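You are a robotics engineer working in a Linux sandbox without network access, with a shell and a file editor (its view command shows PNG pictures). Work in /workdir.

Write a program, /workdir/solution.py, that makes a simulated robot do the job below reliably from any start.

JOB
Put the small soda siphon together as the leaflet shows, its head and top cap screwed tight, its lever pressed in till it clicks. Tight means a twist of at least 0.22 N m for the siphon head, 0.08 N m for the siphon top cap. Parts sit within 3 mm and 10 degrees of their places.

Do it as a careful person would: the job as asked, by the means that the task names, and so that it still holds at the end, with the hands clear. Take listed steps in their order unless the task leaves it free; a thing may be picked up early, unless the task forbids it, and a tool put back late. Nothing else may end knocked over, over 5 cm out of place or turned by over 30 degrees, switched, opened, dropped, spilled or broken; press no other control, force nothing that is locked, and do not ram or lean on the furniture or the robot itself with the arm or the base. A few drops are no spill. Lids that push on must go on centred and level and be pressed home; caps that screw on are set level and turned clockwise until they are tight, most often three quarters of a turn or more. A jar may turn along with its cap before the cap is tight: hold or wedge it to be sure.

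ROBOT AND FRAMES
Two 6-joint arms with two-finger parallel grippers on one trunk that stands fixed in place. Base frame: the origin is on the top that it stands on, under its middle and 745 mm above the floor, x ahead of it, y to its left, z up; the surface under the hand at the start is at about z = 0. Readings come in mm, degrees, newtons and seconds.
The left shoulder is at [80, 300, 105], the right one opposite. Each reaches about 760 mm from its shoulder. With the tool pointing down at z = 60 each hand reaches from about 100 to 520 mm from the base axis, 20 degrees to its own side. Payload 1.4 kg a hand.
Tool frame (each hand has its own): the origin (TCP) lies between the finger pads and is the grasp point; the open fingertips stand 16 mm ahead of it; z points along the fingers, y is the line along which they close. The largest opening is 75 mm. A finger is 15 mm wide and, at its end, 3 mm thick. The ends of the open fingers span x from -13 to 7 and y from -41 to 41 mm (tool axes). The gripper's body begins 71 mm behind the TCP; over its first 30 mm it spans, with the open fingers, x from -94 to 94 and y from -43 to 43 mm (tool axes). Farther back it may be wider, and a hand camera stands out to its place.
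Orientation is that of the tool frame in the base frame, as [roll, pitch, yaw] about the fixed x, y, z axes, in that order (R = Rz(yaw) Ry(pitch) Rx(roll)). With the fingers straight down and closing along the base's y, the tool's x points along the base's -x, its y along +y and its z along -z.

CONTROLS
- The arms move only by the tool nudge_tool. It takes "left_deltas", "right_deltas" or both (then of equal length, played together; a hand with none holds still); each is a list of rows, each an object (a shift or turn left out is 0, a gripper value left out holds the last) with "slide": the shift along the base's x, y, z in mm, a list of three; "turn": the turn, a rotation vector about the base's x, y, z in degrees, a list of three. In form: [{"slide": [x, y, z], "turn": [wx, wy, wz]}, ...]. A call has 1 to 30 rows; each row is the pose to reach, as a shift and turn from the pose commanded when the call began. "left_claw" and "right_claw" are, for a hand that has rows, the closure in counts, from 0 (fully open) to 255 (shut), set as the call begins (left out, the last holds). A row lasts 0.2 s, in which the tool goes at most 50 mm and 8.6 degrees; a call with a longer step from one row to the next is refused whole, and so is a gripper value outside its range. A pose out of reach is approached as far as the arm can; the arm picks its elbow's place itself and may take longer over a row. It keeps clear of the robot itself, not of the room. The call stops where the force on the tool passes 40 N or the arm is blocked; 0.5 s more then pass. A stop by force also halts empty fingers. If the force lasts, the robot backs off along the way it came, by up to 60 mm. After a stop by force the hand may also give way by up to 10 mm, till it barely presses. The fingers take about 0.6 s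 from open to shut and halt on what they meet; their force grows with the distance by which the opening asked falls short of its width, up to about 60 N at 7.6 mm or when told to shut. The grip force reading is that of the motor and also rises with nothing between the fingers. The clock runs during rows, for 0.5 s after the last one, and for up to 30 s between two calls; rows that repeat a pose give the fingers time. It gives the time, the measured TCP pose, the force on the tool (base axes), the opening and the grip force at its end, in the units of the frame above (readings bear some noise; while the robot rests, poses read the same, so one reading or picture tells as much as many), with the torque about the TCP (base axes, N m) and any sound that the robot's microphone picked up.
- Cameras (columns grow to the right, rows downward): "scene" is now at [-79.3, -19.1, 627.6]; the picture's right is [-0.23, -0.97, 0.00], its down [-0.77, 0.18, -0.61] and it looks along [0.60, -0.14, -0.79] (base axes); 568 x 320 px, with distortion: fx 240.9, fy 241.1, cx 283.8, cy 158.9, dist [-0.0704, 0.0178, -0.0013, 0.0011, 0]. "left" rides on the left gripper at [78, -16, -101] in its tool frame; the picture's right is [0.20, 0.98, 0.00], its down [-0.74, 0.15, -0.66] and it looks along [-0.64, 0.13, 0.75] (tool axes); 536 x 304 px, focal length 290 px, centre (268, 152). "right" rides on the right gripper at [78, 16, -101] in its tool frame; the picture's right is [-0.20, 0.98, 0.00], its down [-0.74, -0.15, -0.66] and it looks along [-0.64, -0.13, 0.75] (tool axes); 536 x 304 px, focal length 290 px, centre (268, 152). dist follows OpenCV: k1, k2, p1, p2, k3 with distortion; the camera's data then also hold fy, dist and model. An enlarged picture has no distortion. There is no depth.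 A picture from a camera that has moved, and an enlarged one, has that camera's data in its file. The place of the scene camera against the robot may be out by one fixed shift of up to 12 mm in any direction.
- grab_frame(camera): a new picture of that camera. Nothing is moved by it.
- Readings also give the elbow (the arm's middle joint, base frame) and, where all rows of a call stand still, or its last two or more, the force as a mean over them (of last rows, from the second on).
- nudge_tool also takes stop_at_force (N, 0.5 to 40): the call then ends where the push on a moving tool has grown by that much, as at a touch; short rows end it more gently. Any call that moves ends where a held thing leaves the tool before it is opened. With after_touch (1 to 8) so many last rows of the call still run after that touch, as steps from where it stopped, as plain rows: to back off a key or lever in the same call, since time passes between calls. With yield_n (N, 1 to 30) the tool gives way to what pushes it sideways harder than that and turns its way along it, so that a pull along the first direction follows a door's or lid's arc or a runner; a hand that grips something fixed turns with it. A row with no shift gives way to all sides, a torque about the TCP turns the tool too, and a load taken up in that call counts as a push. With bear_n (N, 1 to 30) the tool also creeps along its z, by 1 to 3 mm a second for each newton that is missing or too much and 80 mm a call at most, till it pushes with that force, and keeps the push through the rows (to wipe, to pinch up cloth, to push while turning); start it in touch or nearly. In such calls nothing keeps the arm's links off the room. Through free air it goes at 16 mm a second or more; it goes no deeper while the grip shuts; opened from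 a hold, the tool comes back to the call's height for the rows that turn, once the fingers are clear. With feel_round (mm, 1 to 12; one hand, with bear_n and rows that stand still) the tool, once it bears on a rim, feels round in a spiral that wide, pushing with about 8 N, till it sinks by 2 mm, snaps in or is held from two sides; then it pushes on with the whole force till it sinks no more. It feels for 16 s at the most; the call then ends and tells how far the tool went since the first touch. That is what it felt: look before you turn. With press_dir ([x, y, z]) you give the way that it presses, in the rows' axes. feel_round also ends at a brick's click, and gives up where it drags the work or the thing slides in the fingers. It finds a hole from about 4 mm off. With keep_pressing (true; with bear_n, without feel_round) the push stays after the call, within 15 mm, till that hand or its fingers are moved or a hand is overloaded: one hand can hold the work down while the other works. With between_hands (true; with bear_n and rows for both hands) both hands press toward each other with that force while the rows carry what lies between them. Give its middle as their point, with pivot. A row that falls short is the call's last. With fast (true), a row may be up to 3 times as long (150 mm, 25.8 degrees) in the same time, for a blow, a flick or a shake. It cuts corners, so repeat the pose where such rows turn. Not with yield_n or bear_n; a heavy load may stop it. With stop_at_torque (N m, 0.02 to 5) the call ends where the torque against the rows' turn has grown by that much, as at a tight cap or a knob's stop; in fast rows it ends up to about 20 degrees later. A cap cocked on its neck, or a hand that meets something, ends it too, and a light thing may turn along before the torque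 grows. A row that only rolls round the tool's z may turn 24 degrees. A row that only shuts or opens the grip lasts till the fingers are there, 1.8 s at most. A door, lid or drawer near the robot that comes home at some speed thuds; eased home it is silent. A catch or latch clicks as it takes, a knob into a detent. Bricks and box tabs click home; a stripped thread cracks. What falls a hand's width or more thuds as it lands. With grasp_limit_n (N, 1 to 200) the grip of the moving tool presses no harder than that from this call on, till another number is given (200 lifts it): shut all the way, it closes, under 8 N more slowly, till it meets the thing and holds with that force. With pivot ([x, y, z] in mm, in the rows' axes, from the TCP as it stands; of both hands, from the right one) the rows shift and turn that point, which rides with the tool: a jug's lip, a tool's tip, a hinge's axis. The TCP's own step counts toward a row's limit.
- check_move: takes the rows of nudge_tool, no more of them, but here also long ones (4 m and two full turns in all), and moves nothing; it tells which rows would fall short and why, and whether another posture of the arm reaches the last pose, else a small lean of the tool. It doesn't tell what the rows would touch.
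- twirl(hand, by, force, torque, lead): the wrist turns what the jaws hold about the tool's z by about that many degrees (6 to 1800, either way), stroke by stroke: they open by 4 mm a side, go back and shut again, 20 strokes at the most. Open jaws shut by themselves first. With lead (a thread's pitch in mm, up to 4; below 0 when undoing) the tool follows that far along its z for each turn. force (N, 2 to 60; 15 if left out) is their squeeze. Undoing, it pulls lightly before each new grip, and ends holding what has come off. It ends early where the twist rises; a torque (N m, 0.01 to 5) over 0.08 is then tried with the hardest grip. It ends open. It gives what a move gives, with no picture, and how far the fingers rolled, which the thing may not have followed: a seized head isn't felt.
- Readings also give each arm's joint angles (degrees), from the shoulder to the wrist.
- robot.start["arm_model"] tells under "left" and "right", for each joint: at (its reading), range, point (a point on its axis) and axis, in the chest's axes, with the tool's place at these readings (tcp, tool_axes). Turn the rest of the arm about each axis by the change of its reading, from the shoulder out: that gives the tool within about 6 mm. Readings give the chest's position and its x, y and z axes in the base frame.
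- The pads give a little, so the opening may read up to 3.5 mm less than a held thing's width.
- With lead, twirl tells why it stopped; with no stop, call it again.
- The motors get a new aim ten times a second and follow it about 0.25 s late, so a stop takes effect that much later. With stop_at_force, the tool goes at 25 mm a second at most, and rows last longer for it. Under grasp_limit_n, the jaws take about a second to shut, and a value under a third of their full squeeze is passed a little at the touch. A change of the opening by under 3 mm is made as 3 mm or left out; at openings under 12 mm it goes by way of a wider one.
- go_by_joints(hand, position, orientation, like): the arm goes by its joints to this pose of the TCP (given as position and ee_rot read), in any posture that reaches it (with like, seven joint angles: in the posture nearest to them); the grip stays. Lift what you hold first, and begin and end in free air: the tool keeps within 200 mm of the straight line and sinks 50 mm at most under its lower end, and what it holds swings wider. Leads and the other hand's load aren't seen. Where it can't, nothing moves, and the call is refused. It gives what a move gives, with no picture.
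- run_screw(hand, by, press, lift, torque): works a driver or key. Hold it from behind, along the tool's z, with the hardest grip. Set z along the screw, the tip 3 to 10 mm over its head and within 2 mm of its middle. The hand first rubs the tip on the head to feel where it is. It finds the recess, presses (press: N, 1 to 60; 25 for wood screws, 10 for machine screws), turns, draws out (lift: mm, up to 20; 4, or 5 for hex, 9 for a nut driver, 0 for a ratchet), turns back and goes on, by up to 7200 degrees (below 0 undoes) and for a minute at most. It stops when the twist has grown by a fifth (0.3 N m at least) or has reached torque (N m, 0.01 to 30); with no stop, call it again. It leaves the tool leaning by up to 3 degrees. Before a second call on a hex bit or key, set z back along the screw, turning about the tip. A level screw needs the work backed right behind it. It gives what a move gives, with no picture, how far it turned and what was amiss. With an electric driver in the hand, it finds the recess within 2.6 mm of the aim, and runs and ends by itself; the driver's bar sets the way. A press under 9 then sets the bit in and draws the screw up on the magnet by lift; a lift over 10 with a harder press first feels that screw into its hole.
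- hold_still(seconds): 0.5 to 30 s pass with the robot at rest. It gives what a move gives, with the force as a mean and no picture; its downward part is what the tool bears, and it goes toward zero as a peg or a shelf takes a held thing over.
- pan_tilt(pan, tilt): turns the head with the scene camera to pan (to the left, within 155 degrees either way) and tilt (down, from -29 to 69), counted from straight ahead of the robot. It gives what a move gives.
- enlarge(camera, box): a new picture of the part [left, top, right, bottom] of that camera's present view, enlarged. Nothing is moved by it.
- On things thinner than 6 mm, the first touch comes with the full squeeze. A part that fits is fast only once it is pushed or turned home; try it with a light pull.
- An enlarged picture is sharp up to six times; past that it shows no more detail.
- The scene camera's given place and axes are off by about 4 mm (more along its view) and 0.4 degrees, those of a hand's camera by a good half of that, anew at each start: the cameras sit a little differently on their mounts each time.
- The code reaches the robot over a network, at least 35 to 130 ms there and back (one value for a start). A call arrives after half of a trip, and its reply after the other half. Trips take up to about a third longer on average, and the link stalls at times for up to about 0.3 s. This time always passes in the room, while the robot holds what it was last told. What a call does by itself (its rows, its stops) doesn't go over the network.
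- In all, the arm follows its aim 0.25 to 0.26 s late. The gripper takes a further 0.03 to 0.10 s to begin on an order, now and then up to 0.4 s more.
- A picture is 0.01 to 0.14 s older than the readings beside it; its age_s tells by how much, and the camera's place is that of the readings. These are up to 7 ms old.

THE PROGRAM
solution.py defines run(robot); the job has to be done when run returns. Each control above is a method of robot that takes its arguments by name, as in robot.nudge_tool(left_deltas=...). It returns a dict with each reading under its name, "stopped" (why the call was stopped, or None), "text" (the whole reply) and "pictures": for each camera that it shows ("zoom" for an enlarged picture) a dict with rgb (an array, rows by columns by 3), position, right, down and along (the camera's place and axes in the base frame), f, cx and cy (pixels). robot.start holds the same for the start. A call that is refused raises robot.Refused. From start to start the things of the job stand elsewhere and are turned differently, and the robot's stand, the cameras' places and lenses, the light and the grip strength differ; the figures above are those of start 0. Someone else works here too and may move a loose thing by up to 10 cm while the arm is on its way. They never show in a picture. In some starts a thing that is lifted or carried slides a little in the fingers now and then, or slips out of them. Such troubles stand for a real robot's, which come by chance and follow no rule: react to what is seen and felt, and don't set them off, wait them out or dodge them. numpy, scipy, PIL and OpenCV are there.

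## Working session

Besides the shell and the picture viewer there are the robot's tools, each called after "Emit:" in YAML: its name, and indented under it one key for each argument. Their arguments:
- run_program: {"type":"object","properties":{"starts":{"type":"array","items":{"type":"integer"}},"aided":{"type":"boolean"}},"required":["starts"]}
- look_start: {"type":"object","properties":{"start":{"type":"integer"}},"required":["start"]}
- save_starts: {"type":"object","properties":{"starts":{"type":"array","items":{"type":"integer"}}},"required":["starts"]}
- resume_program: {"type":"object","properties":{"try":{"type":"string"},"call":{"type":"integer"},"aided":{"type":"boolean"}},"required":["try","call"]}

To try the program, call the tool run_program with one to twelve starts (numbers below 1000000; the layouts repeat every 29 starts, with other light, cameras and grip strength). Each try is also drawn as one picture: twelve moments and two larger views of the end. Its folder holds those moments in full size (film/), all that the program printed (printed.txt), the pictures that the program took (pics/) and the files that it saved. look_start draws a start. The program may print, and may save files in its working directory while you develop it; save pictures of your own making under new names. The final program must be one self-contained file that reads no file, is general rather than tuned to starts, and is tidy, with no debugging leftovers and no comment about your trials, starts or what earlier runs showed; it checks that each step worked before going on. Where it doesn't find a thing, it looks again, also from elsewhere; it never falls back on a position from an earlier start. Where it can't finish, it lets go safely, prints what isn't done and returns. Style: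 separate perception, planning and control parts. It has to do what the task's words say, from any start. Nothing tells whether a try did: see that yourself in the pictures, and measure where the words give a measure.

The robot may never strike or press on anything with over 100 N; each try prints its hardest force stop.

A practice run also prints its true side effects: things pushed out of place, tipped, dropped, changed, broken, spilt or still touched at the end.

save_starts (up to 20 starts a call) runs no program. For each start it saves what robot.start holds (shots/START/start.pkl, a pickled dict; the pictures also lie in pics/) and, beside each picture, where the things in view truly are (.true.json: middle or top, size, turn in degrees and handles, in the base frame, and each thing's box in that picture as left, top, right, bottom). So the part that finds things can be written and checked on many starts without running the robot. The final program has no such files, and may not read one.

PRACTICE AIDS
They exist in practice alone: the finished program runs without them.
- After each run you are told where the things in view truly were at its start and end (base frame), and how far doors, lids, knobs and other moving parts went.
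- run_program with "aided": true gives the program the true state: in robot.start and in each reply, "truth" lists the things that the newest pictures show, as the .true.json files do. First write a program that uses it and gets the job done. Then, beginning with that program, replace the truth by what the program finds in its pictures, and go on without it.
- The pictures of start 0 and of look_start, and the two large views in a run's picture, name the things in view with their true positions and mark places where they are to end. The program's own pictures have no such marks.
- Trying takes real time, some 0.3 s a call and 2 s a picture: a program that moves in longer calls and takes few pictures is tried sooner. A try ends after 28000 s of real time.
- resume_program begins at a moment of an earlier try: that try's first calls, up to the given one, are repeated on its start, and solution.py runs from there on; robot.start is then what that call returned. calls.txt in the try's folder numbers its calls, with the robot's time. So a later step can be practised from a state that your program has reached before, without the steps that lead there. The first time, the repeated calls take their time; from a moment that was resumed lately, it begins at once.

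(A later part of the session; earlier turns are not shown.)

```bash
cd /workdir && cat src/f_sight.py src/f_survey.py; cat src/x_dev.py; cat lib.py
```

```text
# =====================================================================================
# Perception: taking pictures and measuring in them
# =====================================================================================

def corners_of(balls):
    """Points that span some balls."""
    return (balls[:, None, :3] + balls[:, None, 3:] * np.vstack([np.eye(3), -np.eye(3)])).reshape(-1, 3)


class Eyes:
    """The three cameras. A hand's camera is placed by the calibration and by the look of its own fingers."""

    def __init__(self, link, hands, calibration, world):
        self.link, self.hands, self.calibration, self.world = link, hands, calibration, world
        self.whole = {name: View(picture) for name, picture in link.readings['pictures'].items()}
        self.mounts = {side: inv(link.poses[side]) @ self.whole[side].frame for side in SIDES}
        self.scene_shift, self.scene_marks = np.zeros(3), []

    def measure_mount(self, hand):
        """Find a camera's place on its hand from the open fingers. Tells whether they were seen well."""
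        view = View(self.link.call('grab_frame', camera=hand.side)['pictures'][hand.side], self.mounts[hand.side])
        shape = finger_shape(hand.opening, edges=True).around(view.eye)
        fits = [refine([view], shape, pose(start), np.eye(4), stiffness(2.5, 0.2, 0.2), (12, 8, 5, 3, 2, 1.5))
                for start in [(0, 0, 0), (3, 0, 3), (-3, 0, -3), (3, 0, -3), (-3, 0, 3)]]
        best = max(fits, key=lambda fit: fit.score)
        trace('mount', view, [(shape, best.T)], best)
        if best.score > 0.7:
            self.mounts[hand.side] = inv(best.T) @ view.frame
        return best.score > 0.7

    def camera(self, name):
        """A camera as it stands now, for working out what it would show."""
        if name in SIDES:
            self.whole[name].frame = self.hands[name].pose @ self.mounts[name]
        return self.whole[name]

    def commands(self, name, point):
        """Whether a camera has a point in view, with no arm in between."""
        camera = self.camera(name)
        arms = [hand.arm_balls(bare=True) for hand in self.hands.values() if hand.side != name]
        return camera.holds(camera.project(point), 8) and not Balls(np.vstack(arms)).hides(point[None], camera.eye)[0]

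    def picture(self, name, points=None, margin=0.0):
        """A new view, enlarged to show the points with a margin of so many millimetres."""
        box = None
        if points is not None:
            camera = self.camera(name)
            pixels = camera.project(points)
            scale = camera.scale(np.mean(points, 0))
            half = (pixels.max(0) - pixels.min(0)) / 2 + margin * scale
            half = camera.size / 2 * np.clip(np.max(2 * half / camera.size), max(scale, 1.0) / 6, 1)
            middle = np.clip((pixels.max(0) + pixels.min(0)) / 2, half, camera.size - half)
            if half[0] < 0.45 * camera.size[0]:
                box = [round(float(v), 1) for v in np.clip(np.r_[middle - half, middle + half], 0, np.tile(camera.size, 2))]
        reply = self.link.call('enlarge', camera=name, box=box) if box else self.link.call('grab_frame', camera=name)
        view = View(reply['pictures']['zoom' if box else name])
        if name in SIDES:
            view.frame = self.hands[name].pose @ self.mounts[name]
        else:
            view.frame = shifted(view.frame, self.scene_shift)
            self.whole[name] = self.whole[name] if box else view
        view.covers = [(finger_shape(hand.opening), hand.pose) for hand in sorted(self.hands.values(), key=lambda hand: hand.side != name)
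                       if hand.side == name or points is not None and norm(hand.pose[:3, 3] - np.mean(points, 0)) < 130]
        return view

    def note(self, thing, T, camera, view):
        """Take down where a search has found a thing."""
        if camera == 'scene':
            thing.place(T, self.scene_doubt)
            thing.scene_ray = view.eye - self.scene_shift, unit(apply(T, thing.shape.middle) - view.eye)
        else:
            shift, lean = self.calibration.doubt(camera, self.hands[camera].joints)
            thing.place(T, min(25.0, 4 + 2 * shift + math.radians(2 * lean) * norm(T[:3, 3] - view.eye)))
        thing.landmark = None

    @property
    def scene_doubt(self):
        return (18.0, 11.0, 8.0, 6.0)[min(len(self.scene_marks), 3)]

    def _follow_landmarks(self):
        """Bring the landmarks' things, the scene camera's place and the things that only it has seen up to date."""
        H, g = np.eye(3) / 9.0 ** 2, np.zeros(3)
        for (eye, ray), mark, height in self.scene_marks:
            weight = (np.eye(3) - np.outer(ray, ray)) / 3.0 ** 2
            H, g = H + weight, g + weight @ (np.append(self.calibration.landmarks[mark]['place'], height) - eye)
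        self.scene_shift = np.linalg.solve(H, g)
        for thing in self.world.loose():
            middle = apply(thing.T, thing.shape.middle)
            if thing.landmark is not None:
                thing.T = shifted(thing.T, np.append(self.calibration.landmarks[thing.landmark]['place'] - middle[:2], 0))
            elif thing.scene_ray is not None:
                eye, ray = thing.scene_ray[0] + self.scene_shift, thing.scene_ray[1]
                thing.T, thing.doubt = shifted(thing.T, eye + ray * (middle[2] - eye[2]) / ray[2] - middle), self.scene_doubt

    def sight(self, hand, thing, reach=None):
        """Find a thing on the table near where it was, with a hand's camera. Tells whether it was there."""
        slack = 2.5 * self.calibration.doubt(hand.side, hand.joints)[0]
        reach = thing.doubt + 4 + slack if reach is None else reach
        shape = self.world.siphon_shape() if thing is self.world.bottle else thing.shape
        balls = self.world.balls_of(thing)
        view = self.picture(hand.side, corners_of(balls[balls[:, 2] > balls[:, 2].max() - 70]), reach)
        if hand.load:
            view.covers.append((hand.load.shape, hand.pose @ hand.load.in_hand))
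        steady = thing.standing and thing.name not in ('tube', 'spring')
        middle, turns = apply(thing.T, shape.middle), (0,)
        if thing.doubt > 5 and thing.name == 'spring':
            turns = range(0, 360, 30)
        elif thing.doubt > 5 and not (thing.body.round and thing.standing):
            turns = (0, -8, 8, -16, 16)
        guesses = [turned(thing.T, rot_z(turn), middle) for turn in turns]
        sight = unit(middle - view.eye)
        K = stiffness(reach, 0.1 if thing.name == 'tube' and thing.standing else 4, 1 if thing is self.world.bottle else 20, rise=reach if steady or sight[2] > -0.5 else 0.1 + slack / 8)
        if not steady and sight[2] > -0.5:
            K[:3, :3] += np.outer(sight, sight) / (0.3 * thing.doubt) ** 2
        fit = locate([view], shape, guesses, reach, K, tries=8 if thing.name == 'spring' else 4)
        trace('sight ' + thing.name, view, [(shape, fit.T)], fit)
        if fit.score < (0.33 if thing.name in ('tube', 'spring') else 0.42):
            return False
        before, ray, mark = hand.pose, thing.scene_ray, None
        if steady:
            fit.covariance[:3, :3] += np.outer(middle - view.eye, middle - view.eye) * 0.006 ** 2
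            mark = self.calibration.add(hand.side, hand.joints, fit, shape.middle, thing.landmark)
        T = hand.pose @ inv(before) @ fit.T
        thing.place(T if mark is None and thing is not self.world.bottle else settled(thing.body, T), 1.0)
        if mark is not None and ray is not None and norm(apply(thing.T, shape.middle) - middle) < 30:
            self.scene_marks.append((ray, mark, thing.shape.middle[2]))
        thing.landmark, thing.dim, thing.tumbled = mark, False, False
        self._follow_landmarks()
        return True

    def glance(self, hand, thing):
        """Sight a thing if it lies well within the view of a hand's camera. Tells whether it was seen."""
        camera, middle = self.camera(hand.side), apply(thing.T, thing.shape.middle)
        fingers = Balls(moved_balls(hand.pose, hand.balls()))
        return (40 < camera.depth(middle) < 450 and camera.holds(camera.project(middle), 30)
                and not fingers.hides(middle[None], camera.eye)[0] and self.sight(hand, thing))

    def inspect(self, hand, reach=5.0):
        """Measure how a hand holds its load. Tells whether the load was seen."""
        thing, guess, across = hand.load, hand.pose @ hand.load.in_hand, hand.pose[:3, 1]
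        balls = moved_balls(guess, thing.body.balls)
        view = self.picture(hand.side, corners_of(balls[np.linalg.norm(balls[:, :3] - hand.pose[:3, 3], axis=1) < 75]), reach + 2)
        guesses = [turned(hand.pose @ thing.in_hand, rot(across * turn), hand.pose[:3, 3]) for turn in ((0, -6, 6) if reach < 8 else range(-36, 37, 6))]
        fit = locate([view], thing.shape, guesses, reach, stiffness(reach, 1.5, 5, across, rise=0.8))
        trace('inspect ' + thing.name, view, [(thing.shape, fit.T)], fit)
        seen = fit.score > (0.33 if thing.name in ('tube', 'spring') else 0.4)
        if seen:
            print('   in hand change', rotvec(inv(hand.pose) @ fit.T @ inv(thing.in_hand)), apply(inv(hand.pose) @ fit.T, thing.part.grip) - apply(thing.in_hand, thing.part.grip))
            thing.in_hand = inv(hand.pose) @ fit.T
        return seen

    def aligned(self, name, siphon, points, margin, covers=()):
        """A view of some points, its camera shifted so that it shows the siphon where that is reckoned to be; or None."""
        T, wide = self.world.bottle.T, self.scene_doubt + 3 if name == 'scene' else 4.0 + self.world.bottle.doubt
        if not self.commands(name, apply(T, siphon.middle - 4 * EZ)):
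            return None
        view = self.picture(name, points, max(wide, margin))
        fit = locate([view], siphon, [T], wide, stiffness(wide, 1, 3), covers)
        trace(f'siphon {name}', view, [(siphon, fit.T)], fit)
        if fit.count < 40 or fit.count * (fit.score - 0.32) < 5:
            return None
        move = apply(T, siphon.middle) - apply(fit.T, siphon.middle)
        view.frame = shifted(view.frame, move)
        if name in SIDES:
            view.covers[0] = view.covers[0][0], shifted(view.covers[0][1], move)
        return view

    def over_siphon(self, name, thing, guess, mouth, reach):
        """An aligned view of a part over the siphon's mouth, or None."""
        siphon, T = self.world.siphon_shape(thing.name), self.world.bottle.T
        low = apply(T, (0, 0, min(mouth, siphon.middle[2] + 3) - 20))
        top = guess[:3, 3] + EZ * max(55 if thing.name == 'tube' else 16, mouth + 12 - guess[2, 3])
        view = self.aligned(name, siphon.around(mouth * EZ), np.array([low, top]), reach, [(thing.shape, guess)])
        if view is not None:
            view.covers.append((siphon, T))
        return view

    def find_spout(self, cameras):
        """Measure which way the head's spout points. Tells whether the cameras showed that."""
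        bottle, head = self.world.bottle, self.world.bottle.T @ self.world.fitted['head']
        siphon, points = self.world.siphon_shape().around(215 * EZ), apply(head, np.vstack([50 * CIRCLE + 20 * EZ, 60 * EZ]))
        loads = [(hand.load.shape, hand.pose @ hand.load.in_hand) for hand in self.hands.values() if hand.load]
        views = list(filter(None, (self.aligned(name, siphon, points, 5.0, loads) for name in cameras)))
        for view in views:
            view.covers += loads + [(self.world.siphon_shape('head'), bottle.T)]
        fit = spin_search(views, SHAPES['spout'], head, SHAPES['head']) if views else None
        if fit is not None:
            bottle.T, bottle.oriented = pose(bottle.T[:3, 3], rot_z(heading(fit.T[:3, 0]))), True
        return fit is not None

    def compare(self, thing, views, guess, gate, reach):
        """A part's pose over the siphon, from the first two of some views that agree on it from different sides; or None."""
        spot = EZ * max(0.0, gate - 12 - guess[2, 3])
        shape, place, earlier = thing.shape.around(spot), apply(guess, spot), []
        for view in filter(None, views):
            sight = unit(place - view.eye)
            fit = locate([view], shape, [guess], reach, stiffness(reach, 2, 2, sight, rise=1.5))
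            trace('single', view, [(shape, fit.T)], fit)
            if fit.score < 0.3:
                continue
            weight = (np.eye(3) - np.outer(sight, sight)) / 0.3 ** 2
            pull = weight @ (apply(fit.T, spot) - place)
            for first, first_sight, first_weight, first_pull in earlier:
                if norm(cross(sight, first_sight)) > 0.5:
                    move = np.linalg.solve(weight + first_weight + np.diag([reach ** -2, reach ** -2, 1.5 ** -2]), pull + first_pull)
                    fit = refine([first, view], shape, shifted(guess, move), K=stiffness(1.5, 1.0, 3.0), reaches=(5, 3, 2, 1.5))
                    scores = [judge([one], shape, fit.T)[0] for one in (first, view)]
                    print('   compare', apply(fit.T, spot) - place, rotvec(fit.T[:3, :3] @ guess[:3, :3].T), np.array(scores))
                    if min(scores) > 0.3:
                        return fit.T
            earlier.append((view, sight, weight, pull))
        return None

    def seated(self, thing, cameras, guess):
        """The pose of a part that sits on the siphon's axis at about a guessed height, by the first camera that sees it; or None."""
        mouth = min(thing.part.gates[-1], guess[2, 3] + 10) if thing.name != 'tube' else thing.part.gates[0]
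        turns = range(0, 360, 30) if thing.name == 'spring' else (0,)
        for name in cameras:
            view = self.over_siphon(name, thing, guess, mouth, 14.0 if thing.name != 'head' else 30.0)
            if view is not None:
                shape = thing.shape.around(EZ * max(0.0, mouth - guess[2, 3]))
                fit = locate([view], shape, [guess @ pose(rotation=rot_z(turn)) for turn in turns], 6.0, stiffness(0.5, 1.5, 10, rise=6))
                trace('seated ' + thing.name, view, [(shape, fit.T)], fit)
                if fit.score > 0.4 and norm((apply(fit.T, shape.middle) - apply(guess, shape.middle))[:2]) < 3:
                    return fit.T
        return None


# =====================================================================================
# Perception: searching the table for things
# =====================================================================================

BASE_PLATES = [(x, side * y, 0, 16) for side in (-1, 1) for x in (28, 60, 92) for y in range(210, 400, 22)]
ROBOT_BALLS = np.array(BASE_PLATES + [(0, 0, z, 52) for z in (0, 40)] + [(-z / 8, 0, z, 32) for z in range(60, 420, 30)]
                       + [(*base[:2], z, 52) for base in ARM_BASE.values() for z in (20, 60, 100)], float)


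def likeness(tints, tint):
    """Which tints, taken against the table's, are of a thing's kind."""
    along, across = (tints @ axis / (tint @ tint) for axis in (tint, np.array([-tint[1], tint[0]])))
    return (along > 0.5) & (along < 2.2) & (np.abs(across) < 0.14 * along + 0.04 / norm(tint))


class Survey:
    """Finds things by their colour, and makes sure of them by their shape."""

    def __init__(self, eyes):
        self.eyes, self.world, self.ground = eyes, eyes.world, eyes.world.ground

    def against_table(self, view):
        """A view's tints, less those of the bare table round about."""
        tints, points = view.tints(0.6 if view.dist is not None else 1.0), self.ground.points[self.ground.bare]
        points = points[view.holds(view.project(points)) & ((points - view.eye) @ view.frame[:3, 2] > 50)]
        if len(points) < 20:
            return tints * 0
        tints = tints - np.median(view.sample(tints, points[::1 + len(points) // 5000]), 0)
        bare = (np.linalg.norm(tints, axis=2) < 0.11).astype(np.float32)
        weight = cv2.blur(bare, (61, 61)) + 0.02
        return tints - cv2.blur(tints * bare[..., None], (61, 61)) / weight[..., None]

    def in_the_way(self, thing):
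        """The balls of the robot and of the other things."""
        others = [self.world.balls_of(other) for other in self.world.loose() if other is not thing]
        return np.vstack([ROBOT_BALLS] + [hand.arm_balls() for hand in self.eyes.hands.values()] + others)

    def spots(self, view, thing):
        """The pixels at the middles of the patches that could be a thing, the likeliest first."""
        body, tints = thing.body, self.against_table(view)
        mask = likeness(tints, body.tint)
        if norm(body.tint) < 0.3:
            mask &= ~view.shadow(self.in_the_way(thing), 5.0)
            mask &= ~ndimage.binary_dilation(np.linalg.norm(tints, axis=2) > 0.5, iterations=2)
        else:
            mask &= ~view.shadow(np.vstack([np.zeros((0, 4))] + [self.world.balls_of(other) for other in self.world.loose()
                                                                 if other is not thing and other.body.tint @ body.tint > 0]), 2.0)
        count, _, stats, middles = cv2.connectedComponentsWithStats(cv2.morphologyEx(mask.astype(np.uint8), cv2.MORPH_CLOSE, disc(1)))
        found = []
        for pixels, middle in zip(stats[1:, cv2.CC_STAT_AREA], middles[1:]):
            point = view.on_level(middle, min(body.centre[2], body.area / 100))
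            share = pixels / view.scale(point) ** 2 / body.area
            near = min(norm((point - base)[:2]) for base in ARM_BASE.values()) < 720
            if near and pixels >= 3 and 0.2 < share < 3.5 and self.ground.lookup(self.ground.inset, point) > 4:
                found.append((abs(math.log(share)), middle))
        return [middle for _, middle in sorted(found, key=lambda spot: spot[0])[:4]]

    def examine(self, camera, thing, usual, unusual=()):
        """Fit a thing near any of some guessed poses, in an enlarged view. Its merit is that of its edges and of its colour."""
        body, reach = thing.body, 8 + thing.body.radius / 5
        shape = self.world.siphon_shape().around(body.centre) if thing is self.world.bottle else body.shape.around(body.centre)
        balls = self.world.own_balls(thing)
        view = self.eyes.picture(camera, np.vstack([corners_of(moved_balls(T, balls)) for T in [*usual, *unusual]]), reach)
        screen = Balls(self.in_the_way(thing))
        view.covers = [(screen, np.eye(4))]
        fits = [locate([view], shape, guesses, reach, stiffness(reach, 1.5, 15, rise=1.0), tries=min(8, 2 * len(guesses)))
                for guesses in (usual, unusual) if guesses]
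        fit = fits[-1] if fits[-1].score > fits[0].score + 0.06 else fits[0]
        inner = apply(fit.T, body.balls[:, :3])
        inner = inner[~screen.hides(inner, view.eye)]
        patches = cv2.dilate(likeness(self.against_table(view), body.tint).astype(np.float32), disc(math.ceil(view.scale(fit.position))))
        coloured = view.sample(patches, inner).mean() if len(inner) else 0.0
        trace(f'examine {thing.name} c{coloured:.2f}', view, [(shape, fit.T)], fit)
        trust = 0.6 if any(norm(apply(fit.T, body.centre) - decoy) < 30 for decoy in thing.decoys) else 1.0
        return fit.score * min(1.0, 0.3 + coloured) * min(1.0, fit.count / 20) * trust, fit.T

    @staticmethod
    def guesses(view, body, pixel, rests):
        found = []
        for rest in rests:
            centre = view.on_level(pixel, apply(rest, body.centre)[2])
            for yaw in (0,) if body.round and abs(rest[2, 2]) > 0.99 else range(0, 360, 15):
                T = pose(rotation=rot_z(yaw)) @ rest
                found.append(shifted(T, centre - apply(T, body.centre)))
        return found

    def search(self, camera, view, thing):
        """Look for a thing in a view. Tells whether it was found."""
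        body, stand, trials = thing.body, self.world.things['stand'], []
        kinds = [body.usual, body.unusual] if thing.tumbled else [body.usual]
        if thing.name == 'tube':
            kinds, trials = [body.unusual], [[[stand.T @ body.usual[0]]]] if stand.T is not None else []
        trials += [[self.guesses(view, body, pixel, rests) for rests in kinds] for pixel in self.spots(view, thing)]
        best, needed = (0.0, None), 0.25 if thing.name in ('tube', 'spring') else 0.3
        for guesses in trials:
            best = max(best, self.examine(camera, thing, *guesses), key=lambda result: result[0])
            if best[0] > needed + 0.25:
                break
        if best[0] > needed:
            self.eyes.note(thing, settled(body, best[1]), camera, view)
            thing.dim = bool(body.unusual) and (thing.tumbled or best[0] < needed + 0.22)
        return best[0] > needed

    def find(self, camera, things, closely=False):
        """Search a camera's whole view for some things, and if asked its enlarged parts, too. Gives those still missing."""
        view = self.eyes.picture(camera)
        if camera == 'scene':
            self.ground.learn(view)
        things = [thing for thing in things if not self.search(camera, view, thing)]
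        for x, y in itertools.product((130, 430), (0, 330, -330)) if closely else ():
            if things:
                view = self.eyes.picture(camera, [(x + 170 * a, y + 180 * b, 0) for a in (-1, 1) for b in (-1, 1)])
                things = [thing for thing in things if not self.search(camera, view, thing)]
        return things

    def vanished(self):
        """The things whose places the scene camera shows to be bare now."""
        view = self.eyes.picture('scene')
        tints, gone = self.against_table(view), []
        for thing in self.world.loose():
            points = apply(thing.T, thing.body.balls[:, :3])
            clear = view.holds(view.project(points)) & ~Balls(self.in_the_way(thing) + (0, 0, 0, 8)).hides(points, view.eye)
            if thing.name != 'tube' and clear.mean() > 0.6:
                near = ndimage.binary_dilation(likeness(tints * 1.4, thing.body.tint) | likeness(tints, thing.body.tint), iterations=2)
                if view.sample(near.astype(np.float32), points[clear]).mean() < 0.4:
                    gone.append(thing)
        return gone

    def hiding_places(self):
        """Points of the table at which to look for a missing thing: first behind the tall things, then all over."""
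        camera = self.eyes.camera('scene')
        points = [camera.on_level(camera.project(thing.centre), 0) for thing in self.world.loose() if thing.centre[2] > 50]
        points += [np.array([x, y, 0.0]) for y in (0, 220, -220, 440, -440) for x in (300, 480, 120)]
        return [point for point in points if self.ground.lookup(self.ground.inset, point) > -20]


import pickle, os, builtins
np.set_printoptions(precision=2, suppress=True, linewidth=200)
_f = open('out.txt', 'w')
def print(*a, **k):
    builtins.print(*a, file=_f, flush=True, **k)
os.makedirs('tr', exist_ok=True); _n = [0]
def trace(tag, view, items, fit=None):
    _n[0] += 1; k = 1.5
    im = cv2.resize(view.rgb[..., ::-1], None, fx=k, fy=k, interpolation=cv2.INTER_CUBIC)
    for shape, T in items:
        e = Edges(view, shape, T, spacing=6)
        if len(e):
            for p in e.pixels(T)[0]: cv2.circle(im, tuple(int(v) for v in np.round(((p+.5)*k-.5)*16)), 14, (0,255,0), -1, cv2.LINE_AA, 4)
    text = f'{_n[0]} {tag}' + (f' {fit.score:.2f} n{fit.count:.0f}' if fit else '')
    cv2.putText(im, text, (3, 18), 0, 0.6, (0,255,255), 2); cv2.imwrite(f'tr/{_n[0]:03d}.jpg', im)
    pickle.dump(dict(tag=tag, rgb=view.rgb, frame=view.frame, f=view.f, centre=view.centre, dist=view.dist, poses=[T for _, T in items], covers=[T for _, T in view.covers], fit=fit and (fit.score, fit.T)), open(f'tr/{_n[0]:03d}.pkl', 'wb'))
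    print('  #', text, *([fit.position, 'axis', np.degrees(fit.axis[:2])] if fit else []))
NAMES = {'bottle':'small siphon bottle','seal':'neck seal','tube':'dip tube','head':'siphon head','plunger':'valve plunger','lever':'siphon lever','spring':'valve spring','cap':'siphon top cap'}
def state(hand, tag=''):
    r = hand.link.readings
    print(f'{tag} t{r["clock"]} {hand.side} p', hand.pose[:3,3], 'lag', hand.lag, 'E', hand.effort(twisting=True), 'F', hand.force, 'M', hand.torque, 'w', hand.opening, r[hand.side+'_grip_force'], r['stopped'] if 'stopped' in r else '', {k: v for k, v in r.items() if not k.startswith(('left', 'right', 'chest', 'head pan', 'clock', 'text', 'pictures', 'stopped', 'truth'))})
_calls = [0]; _call = Link.call; _truth = {}
def _counted(self, tool, **a):
    r = _call(self, tool, **a); _calls[0] += 1
    if r.get('heard'): print('  SOUND', _calls[0], r['heard'])
    if r.get('stopped'): print('  STOPPED', _calls[0], r['stopped'])
    for t in r.get('truth') or []:
        o = _truth.get(t['name'])
        if o is None or norm(np.subtract(o['centre'], t['centre'])) > 30: pass
        _truth[t['name']] = t
    return r
Link.call = _counted
class _P(pickle.Pickler):
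    def persistent_id(s, o):
        if isinstance(o, type) and globals().get(o.__name__) is o and o.__module__ == Link.__module__: return ('cls', o.__name__)
        if isinstance(o, Part) and PARTS[o.name] is o: return ('part', o.name)
        if isinstance(o, Body): return ('body', o.name)
        if isinstance(o, Shape):
            for k, v in SHAPES.items():
                if v is o: return ('shape', k)
        if o is s.robot: return ('robot', 0)
class _U(pickle.Unpickler):
    def persistent_load(s, k): return s.robot if k[0] == 'robot' else {'cls': globals(), 'part': PARTS, 'body': BODIES, 'shape': SHAPES}[k[0]][k[1]]
import time; _t0 = time.time()
def checkpoint(job, title):
    m = job.mover; k = 12 - len(job.steps)
    if k:
        for v in m.eyes.whole.values(): v._tone = {}
        m.link.call('hold_still', seconds=0.5)
        with open(f'ck_{k}.pkl', 'wb') as f:
            p = _P(f); p.robot = m.link.robot; p.dump((m, _calls[0]))
    print(f'===== STEP {k} {title}: call {_calls[0]} clock {m.link.readings["clock"]} real {time.time() - _t0:.0f} cpu {time.process_time():.0f}')
def resume(robot, run, k):
    import glob
    with open(glob.glob(f'/workdir/runs/{run}/ck_{k}.pkl')[0], 'rb') as f:
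        u = _U(f); u.robot = robot; m, _calls[0] = u.load()
    real = globals()['Mover']; globals()['Mover'] = lambda robot: m
    job = Job(robot); globals()['Mover'] = real; job.steps = job.steps[k:]
    return job
_log = open('log.pkl', 'wb'); _send = Hand.send
def _logged(self, aims, **o):
    a0, q0 = self.aim, self.read; r = _send(self, aims, **o)
    pickle.dump(dict(side=self.side, a0=a0, q0=q0, aims=np.array(aims), q=self.read, F=self.force, M=self.torque, load=self.load and self.load.name, stopped=r['stopped'], o=o, w=self.opening, t=r['clock']), _log); _log.flush()
    return r
Hand.send = _logged
_run = run
def run(robot):
    import traceback
    try: (resume(robot, *RESUME).run if RESUME else lambda: _run(robot))()
    except Exception: print(traceback.format_exc()); builtins.print(traceback.format_exc()[-600:])
    builtins.print('\n'.join(l[:110] for l in open('out.txt').read().split('\n') if l.startswith(('Trouble', 'Not done', 'The siphon', '  STOPPED', 'no click', 'Traceback'))))
RESUME = None
import glob, pickle, os, numpy as np
_src = ''.join(open(f).read() for f in sorted(glob.glob('/workdir/src/[a-w]_*.py')))
exec(_src)
np.set_printoptions(precision=2, suppress=True, linewidth=200)
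def trace(*a, **k): pass
def rundir(r='-'): return sorted(glob.glob('/workdir/runs/*'))[-1] if r == '-' else sorted(glob.glob(f'/workdir/runs/{r}*'))[0]
def log(r='-'):
    out = []
    with open(rundir(r) + '/log.pkl', 'rb') as f:
        while True:
            try: out.append(pickle.load(f))
            except EOFError: return out
def tview(r, n):
    d = pickle.load(open(f'{rundir(r)}/tr/{n:03d}.pkl', 'rb'))
    v = View(dict(rgb=d['rgb'], f=d['f'][0], fy=d['f'][1], cx=d['centre'][0] + .5, cy=d['centre'][1] + .5, dist=d['dist']), d['frame'])
    return v, d
class _U(pickle.Unpickler):
    def persistent_load(s, k): return None if k[0] == 'robot' else {'cls': globals(), 'part': PARTS, 'body': BODIES, 'shape': SHAPES}[k[0]][k[1]]
def ck(r, k): return _U(open(f'{rundir(r)}/ck_{k}.pkl', 'rb')).load()[0]
```

```bash
cd /workdir && cp -r src bak/src_053 && cat src/g_collide.py && cat ed.py o.sh lg.py pl.py && ls runs | tail -15 && df -h . | tail -1
```

```text
# =====================================================================================
# Planning: the arms as balls, the things round them as distance functions
# =====================================================================================

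LINK_BALLS = [
    [(0, 0, 60, 40), (0, 0, 110, 34), (0, 0, 160, 34), (0, 0, 210, 42), (0, 0, 264, 50)],
    [(-55, 0, 10, 48), (-60, 0, 60, 40), (-60, 0, 110, 32), (-60, 0, 155, 30), (-60, 0, 200, 32), (-60, 0, 245, 42)],
    [(-10, 0, 35, 30), (-55, 0, 40, 28), (-62, 0, 74, 40)],
    [(0, 0, 0, 33), (0, 0, 35, 31), (0, 0, 60, 30)],
]
FIRST_WRIST_BALL = len(LINK_BALLS[0]) + len(LINK_BALLS[1])
FIRST_HAND_BALL = sum(len(b) for b in LINK_BALLS)


def hand_balls(side, opening):
    """The gripper with its camera, in the tool's frame."""
    balls = [(x, y, -82, 20) for x in (-76, -44, -12) for y in (-26, 0, 26)]
    beside = -1 if side == 'left' else 1
    balls += [(x, beside * (x + 44) / 7.5, -112, r) for x, r in ((5, 14), (30, 13), (55, 13), (84, 20))]
    for s in (-1, 1):
        finger = [(x, 15, -55, 14) for x in (-79, -55, -30, -6)]
        finger += [(-47, 9, -38, 10), (-26, 9, -36, 11), (-3, 9, -36, 10), (-30, 5, -21, 7), (-15, 5, -20, 7), (0, 5, -20, 7)]
        finger += [(-17, 3, -6, 5), (-7, 3, -6, 5), (2, 3, -6, 5), (-10, 2, 4, 4), (3, 2, 4, 4), (-4, 1.5, 13, 2.5), (4.5, 1.5, 13, 2.5)]
        balls += [(x, s * (opening / 2 + y), z, r) for x, y, z, r in finger]
    return np.array(balls, float)


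def moved_balls(T, balls):
    return np.c_[apply(T, balls[:, :3]), balls[:, 3]]


def _turns(angles, axis):
    c, s = np.cos(np.radians(angles)), np.sin(np.radians(angles))
    i, j = (axis + 1) % 3, (axis + 2) % 3
    R = np.zeros((len(angles), 3, 3))
    R[:, axis, axis], R[:, i, i], R[:, j, j], R[:, i, j], R[:, j, i] = 1, c, c, -s, s
    return R


def arm_balls(model, joints, hand):
    """Centres (postures x balls x 3) and radii of an arm's balls, with those of its hand and load."""
    side, q = model.side, np.atleast_2d(joints) + model.offsets
    swing = _turns(q[:, 0], 2)
    R = [swing @ _turns(q[:, 1:k].sum(1), 1) for k in (2, 3, 4)]
    R.append(R[2] @ _turns(q[:, 4], 0) @ _turns(q[:, 5], 2))
    p = [ARM_BASE[side] + SHOULDER_OUT * swing[:, :, 0]]
    for turn, step in zip(R, ((0, 0, UPPER_ARM), (-60, 0, 245), (0, 0, WRIST_LINK), WRIST_TO_TCP)):
        p.append(p[-1] + turn @ np.array(step, float))
    groups = [np.array(b, float) for b in LINK_BALLS] + [moved_balls(model.tool, hand)]
    centres = [at[:, None] + b[:, :3] @ turn.transpose(0, 2, 1) for at, turn, b in zip(p, R + R[-1:], groups)]
    return apply(model.base, np.concatenate(centres, 1)), np.concatenate([b[:, 3] for b in groups])


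class Column:
    """An upright cylinder."""

    def __init__(self, at, radius, top, foot=-50.0):
        self.at, self.radius, self.top, self.foot = np.array(at[:2], float), radius, top, foot

    def distance(self, p):
        out = np.hypot(p[..., 0] - self.at[0], p[..., 1] - self.at[1]) - self.radius
        up = np.maximum(p[..., 2] - self.top, self.foot - p[..., 2])
        return np.where((out > 0) & (up > 0), np.hypot(out, up), np.maximum(out, up))


class Planes:
    """A convex solid, given by its faces' outward normals and offsets."""

    def __init__(self, planes, T=None):
        self.planes = np.array(planes, float).reshape(-1, 4) @ (np.eye(4) if T is None else inv(T))

    def distance(self, p):
        return (p @ self.planes[:, :3].T + self.planes[:, 3]).max(-1)


class Slab:
    def __init__(self, middle, halves):
        self.middle, self.halves = np.array(middle, float), np.array(halves, float)

    def distance(self, p):
        beyond = np.abs(p - self.middle) - self.halves
        return np.linalg.norm(np.maximum(beyond, 0), axis=-1) + np.minimum(beyond.max(-1), 0)


class Balls:
    def __init__(self, balls):
        balls = np.array(balls, float)
        self.centres, self.radii = balls[:, :3], balls[:, 3]

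    def distance(self, p):
        flat = p.reshape(-1, 3)
        square = (flat * flat).sum(1)[:, None] - 2 * flat @ self.centres.T + (self.centres ** 2).sum(1)
        return (np.sqrt(np.maximum(square, 0)) - self.radii).min(1).reshape(p.shape[:-1])

    def hides(self, points, eye):
        lengths = np.linalg.norm(points - eye, axis=1)[:, None]
        along = (points - eye) / lengths @ (self.centres - eye).T
        beside = ((self.centres - eye) ** 2).sum(1) - along ** 2
        return np.any((beside < self.radii ** 2) & (along > self.radii) & (along < lengths - self.radii), 1)


TRUNK = [Column((0, 0), 48, 60), Balls([(-z / 8, 0, z, 32) for z in range(60, 660, 30)])]
BASE_COLUMN = {side: Column(ARM_BASE[side], 50, 140) for side in SIDES}
BASE_BLOCKS = [Slab(ARM_BASE[side] * (1, 1, 0), (36, 102, 55)) for side in SIDES]


def self_clearance(side, centres, radii):
    """How far an arm's wrist and hand stay from its own base and upper arm."""
    ends, sizes = centres[:, FIRST_WRIST_BALL + 1:], radii[FIRST_WRIST_BALL + 1:]
    upper = len(LINK_BALLS[0])
    between = np.linalg.norm(ends[:, :, None] - centres[:, None, :upper], axis=3) - radii[:upper]
    return (np.minimum(between.min(2), BASE_COLUMN[side].distance(ends)) - sizes).min(1)


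def swing_radius(joints):
    """How far the wrist is in front of the axis about which the arm swings. Near that axis the arm cannot be steered."""
    upper, fore, link = np.radians(np.cumsum(np.atleast_2d(joints)[:, 1:4], 1)).T
    return SHOULDER_OUT + UPPER_ARM * np.sin(upper) + FOREARM * np.sin(fore - math.radians(FOREARM_BEND)) + WRIST_LINK * np.sin(link)


class Space:
    """What one arm, with the balls of its hand and load, has to keep clear of. Obstacles come as (obstacle, margin)."""

    def __init__(self, model, hand, obstacles):
        self.model, self.hand, self.obstacles = model, hand, obstacles

    def gaps(self, joints):
        """For each posture and obstacle: the free distance beyond the margin. The arm itself is the last obstacle."""
        centres, radii = arm_balls(self.model, joints, self.hand)
        found = [(obstacle.distance(centres) - radii).min(1) - margin for obstacle, margin in self.obstacles]
        own = np.minimum(self_clearance(self.model.side, centres, radii) - 11, swing_radius(joints) - 35)
        return np.stack(found + [own], 1)

    def clearance(self, joints):
        return self.gaps(joints).min(1)


JOINT_SWEEP = np.array([8.0, 8.0, 7.0, 4.5, 3.5, 2.5])


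def between_joints(a, b, step=14.0):
    n = max(1, math.ceil(norm((b - a) * JOINT_SWEEP) / step))
    return a + (b - a) * np.linspace(0, 1, n + 1)[:, None]


def plan_path(space, start, goal, margin, effort=500):
    """Corners of a path in the joints that keeps the margin, or near its ends as much as these do; None if there is none."""
    ends = np.array([start, goal])
    slack = np.minimum(space.gaps(ends), margin) - 2.0

    def free(a, b):
        q = between_joints(a, b)
        away = np.linalg.norm((q[:, None] - ends) * JOINT_SWEEP, axis=2)
        needed = np.minimum((slack + 0.08 * np.maximum(away - 20, 0)[:, :, None]).min(1), margin)
        return bool(np.all(space.gaps(q) >= needed))

    if free(start, goal):
        return [start, goal]
    rng = np.random.default_rng(int(abs(start.sum() * 100)))
    low, high = JOINT_LOW + 4, JOINT_HIGH - 4
    low[2] = 30.0
    trees = [([start], [-1]), ([goal], [-1])]

    def grow(tree, target, stride):
        nodes, parents = tree
        i = int(np.argmin(np.linalg.norm((np.array(nodes) - target) * JOINT_SWEEP, axis=1)))
        length = norm((target - nodes[i]) * JOINT_SWEEP)
        new = target if length <= stride else nodes[i] + (target - nodes[i]) * stride / length
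        if not free(nodes[i], new):
            return None
        nodes.append(new)
        parents.append(i)
        return new

    def branch(tree):
        nodes, parents = tree
        chain = [len(nodes) - 1]
        while parents[chain[-1]] >= 0:
            chain.append(parents[chain[-1]])
        return [nodes[i] for i in chain]

    for turn in range(effort):
        centre = start + (goal - start) * rng.random() + (0, -15, -10, 0, 0, 0)
        sample = np.clip(centre + rng.normal(size=6) * (15 + 0.12 * turn), low, high)
        new = grow(trees[turn % 2], sample, 260.0)
        if new is not None and grow(trees[1 - turn % 2], new, 1e9) is not None:
            path = branch(trees[0])[::-1] + branch(trees[1])[1:]
            for _ in range(25):
                dense = np.vstack([between_joints(a, b, 60.0)[:-1] for a, b in zip(path, path[1:])] + [goal])
                owner = np.concatenate([np.full(len(between_joints(a, b, 60.0)) - 1, k) for k, (a, b) in enumerate(zip(path, path[1:]))])
                i, j = np.sort(rng.integers(0, len(owner), 2))
                if owner[i] < owner[j] and free(dense[i], dense[j]):
                    path = path[:owner[i] + 1] + [dense[i], dense[j]] + path[owner[j] + 1:]
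            return path
    return None
def sub(f, a, b, n=1):
    p = '/workdir/src/' + f + '.py'; s = open(p).read()
    assert s.count(a) >= 1 and (n == 0 or s.count(a) == n), (f, a[:60], s.count(a))
    open(p, 'w').write(s.replace(a, b))
def cut(f, a, b, new):
    """replace from the start of a up to (not including) b; b=None: to the end"""
    p = '/workdir/src/' + f + '.py'; s = open(p).read()
    assert s.count(a) == 1, (f, a[:60], s.count(a))
    i = s.index(a); j = len(s) if b is None else s.index(b, i + 1)
    open(p, 'w').write(s[:i] + new + s[j:])
# o.sh [run] : condensed out.txt
d=/workdir/runs/$1; [ -n "$1" -a -d "$d" ] || d=$(ls -d /workdir/runs/${1:-}* | tail -1)
cut -c1-${W:-170} $d/out.txt | grep -v "single\|# [0-9]* siphon\|examine\|gone \[\]\|mount"
# lg.py run t0 t1 : the moves between two clock times
import sys
from lib import *
for e in log(sys.argv[1]):
    if float(sys.argv[2])<=e['t']<=float(sys.argv[3]):
        a=e['aims'][-1]
        print(f"{e['t']:.1f} {e['side'][0]} n{len(e['aims'])} p",forward(e['side'],e['q'])[:3,3].round(0),'aim',a.round(0),'q-aim',(e['q']-a).round(1),'F',e['F'].round(0),e['stopped'] or '',e['o'] or '')
exec(open('sv2.py').read().split("if __name__=='__main__':\n    ims")[0])
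import os
def worlds():
    for D in datasets():
        if len(sys.argv)>1 and str(D['n']) not in sys.argv[1:]: continue
        f=f"tmp/w{D['n']}.pkl"
        if not os.path.exists(f):
            w,hands,eyes=surveyed(D); pickle.dump((w.ground,{n:t.T for n,t in w.things.items()}),open(f,'wb'))
        w=World(); w.ground,Ts=pickle.load(open(f,'rb'))
        for n,T in Ts.items():
            if T is not None: w.things[n].place(T,6)
        link=Link(Replay(D)); cal=Calibration(); hands={s:Hand(link,cal.models[s]) for s in SIDES}
        for s in SIDES: link.poses[s]=forward(s,FOLDED); link.readings[s+'_grip_width']=75
        yield D['n'],w,hands
if __name__=='__main__':
  for n,w,hands in worlds():
    P=Planner(w,hands); t=time.time(); site=P.best_site(); t1=time.time()-t; C=norm(site-P.site)>1 and P.carries(site)
    print(n,P.site[:2].round(),site[:2].round(),round(P.prospects(site)),f'{t1:.1f}s carry',C and (round(C[0].merit),C[0].hand.side,int(C[0].plan.sequel[0][2,3])),end='')
    W=w.supposing('bottle',pose(site)); Q=Planner(W,hands); out=[]
    for name in ORDER:
        th=W.things[name]
        if th.T is not None:
            o=Q.picks(th); s=f'{name} '+(f'{o[0].merit:.0f}{o[0].hand.side[0]}{o[0].plan.lean}' if o else f'NONE(grips {len(Q.grips(th,False))})')
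            if not o: t=time.time(); r=Q.resettings(th); s+=f' reset {r and (round(r[0].merit),r[0].plan.part.width,r[0].plan.lean)} {time.time()-t:.1f}s'
            out.append(s); th.T=None
        if name in('head','cap'): o=Q.screwings(th.part); out.append(f'[{o[0].merit:.0f}{o[0].hand.side[0]}{o[0].plan[1]-o[0].plan[2]:.0f}]' if o else '[NONE]')
    print('     ',' '.join(out))
052_start4
052_start5
052_start6
052_start8
052_start9
053_start1
053_start12
053_start13
053_start14
053_start15
053_start16
053_start3
053_start5
053_start7
053_start9
/dev/vda        252G  7.9G   74G  10% /
```

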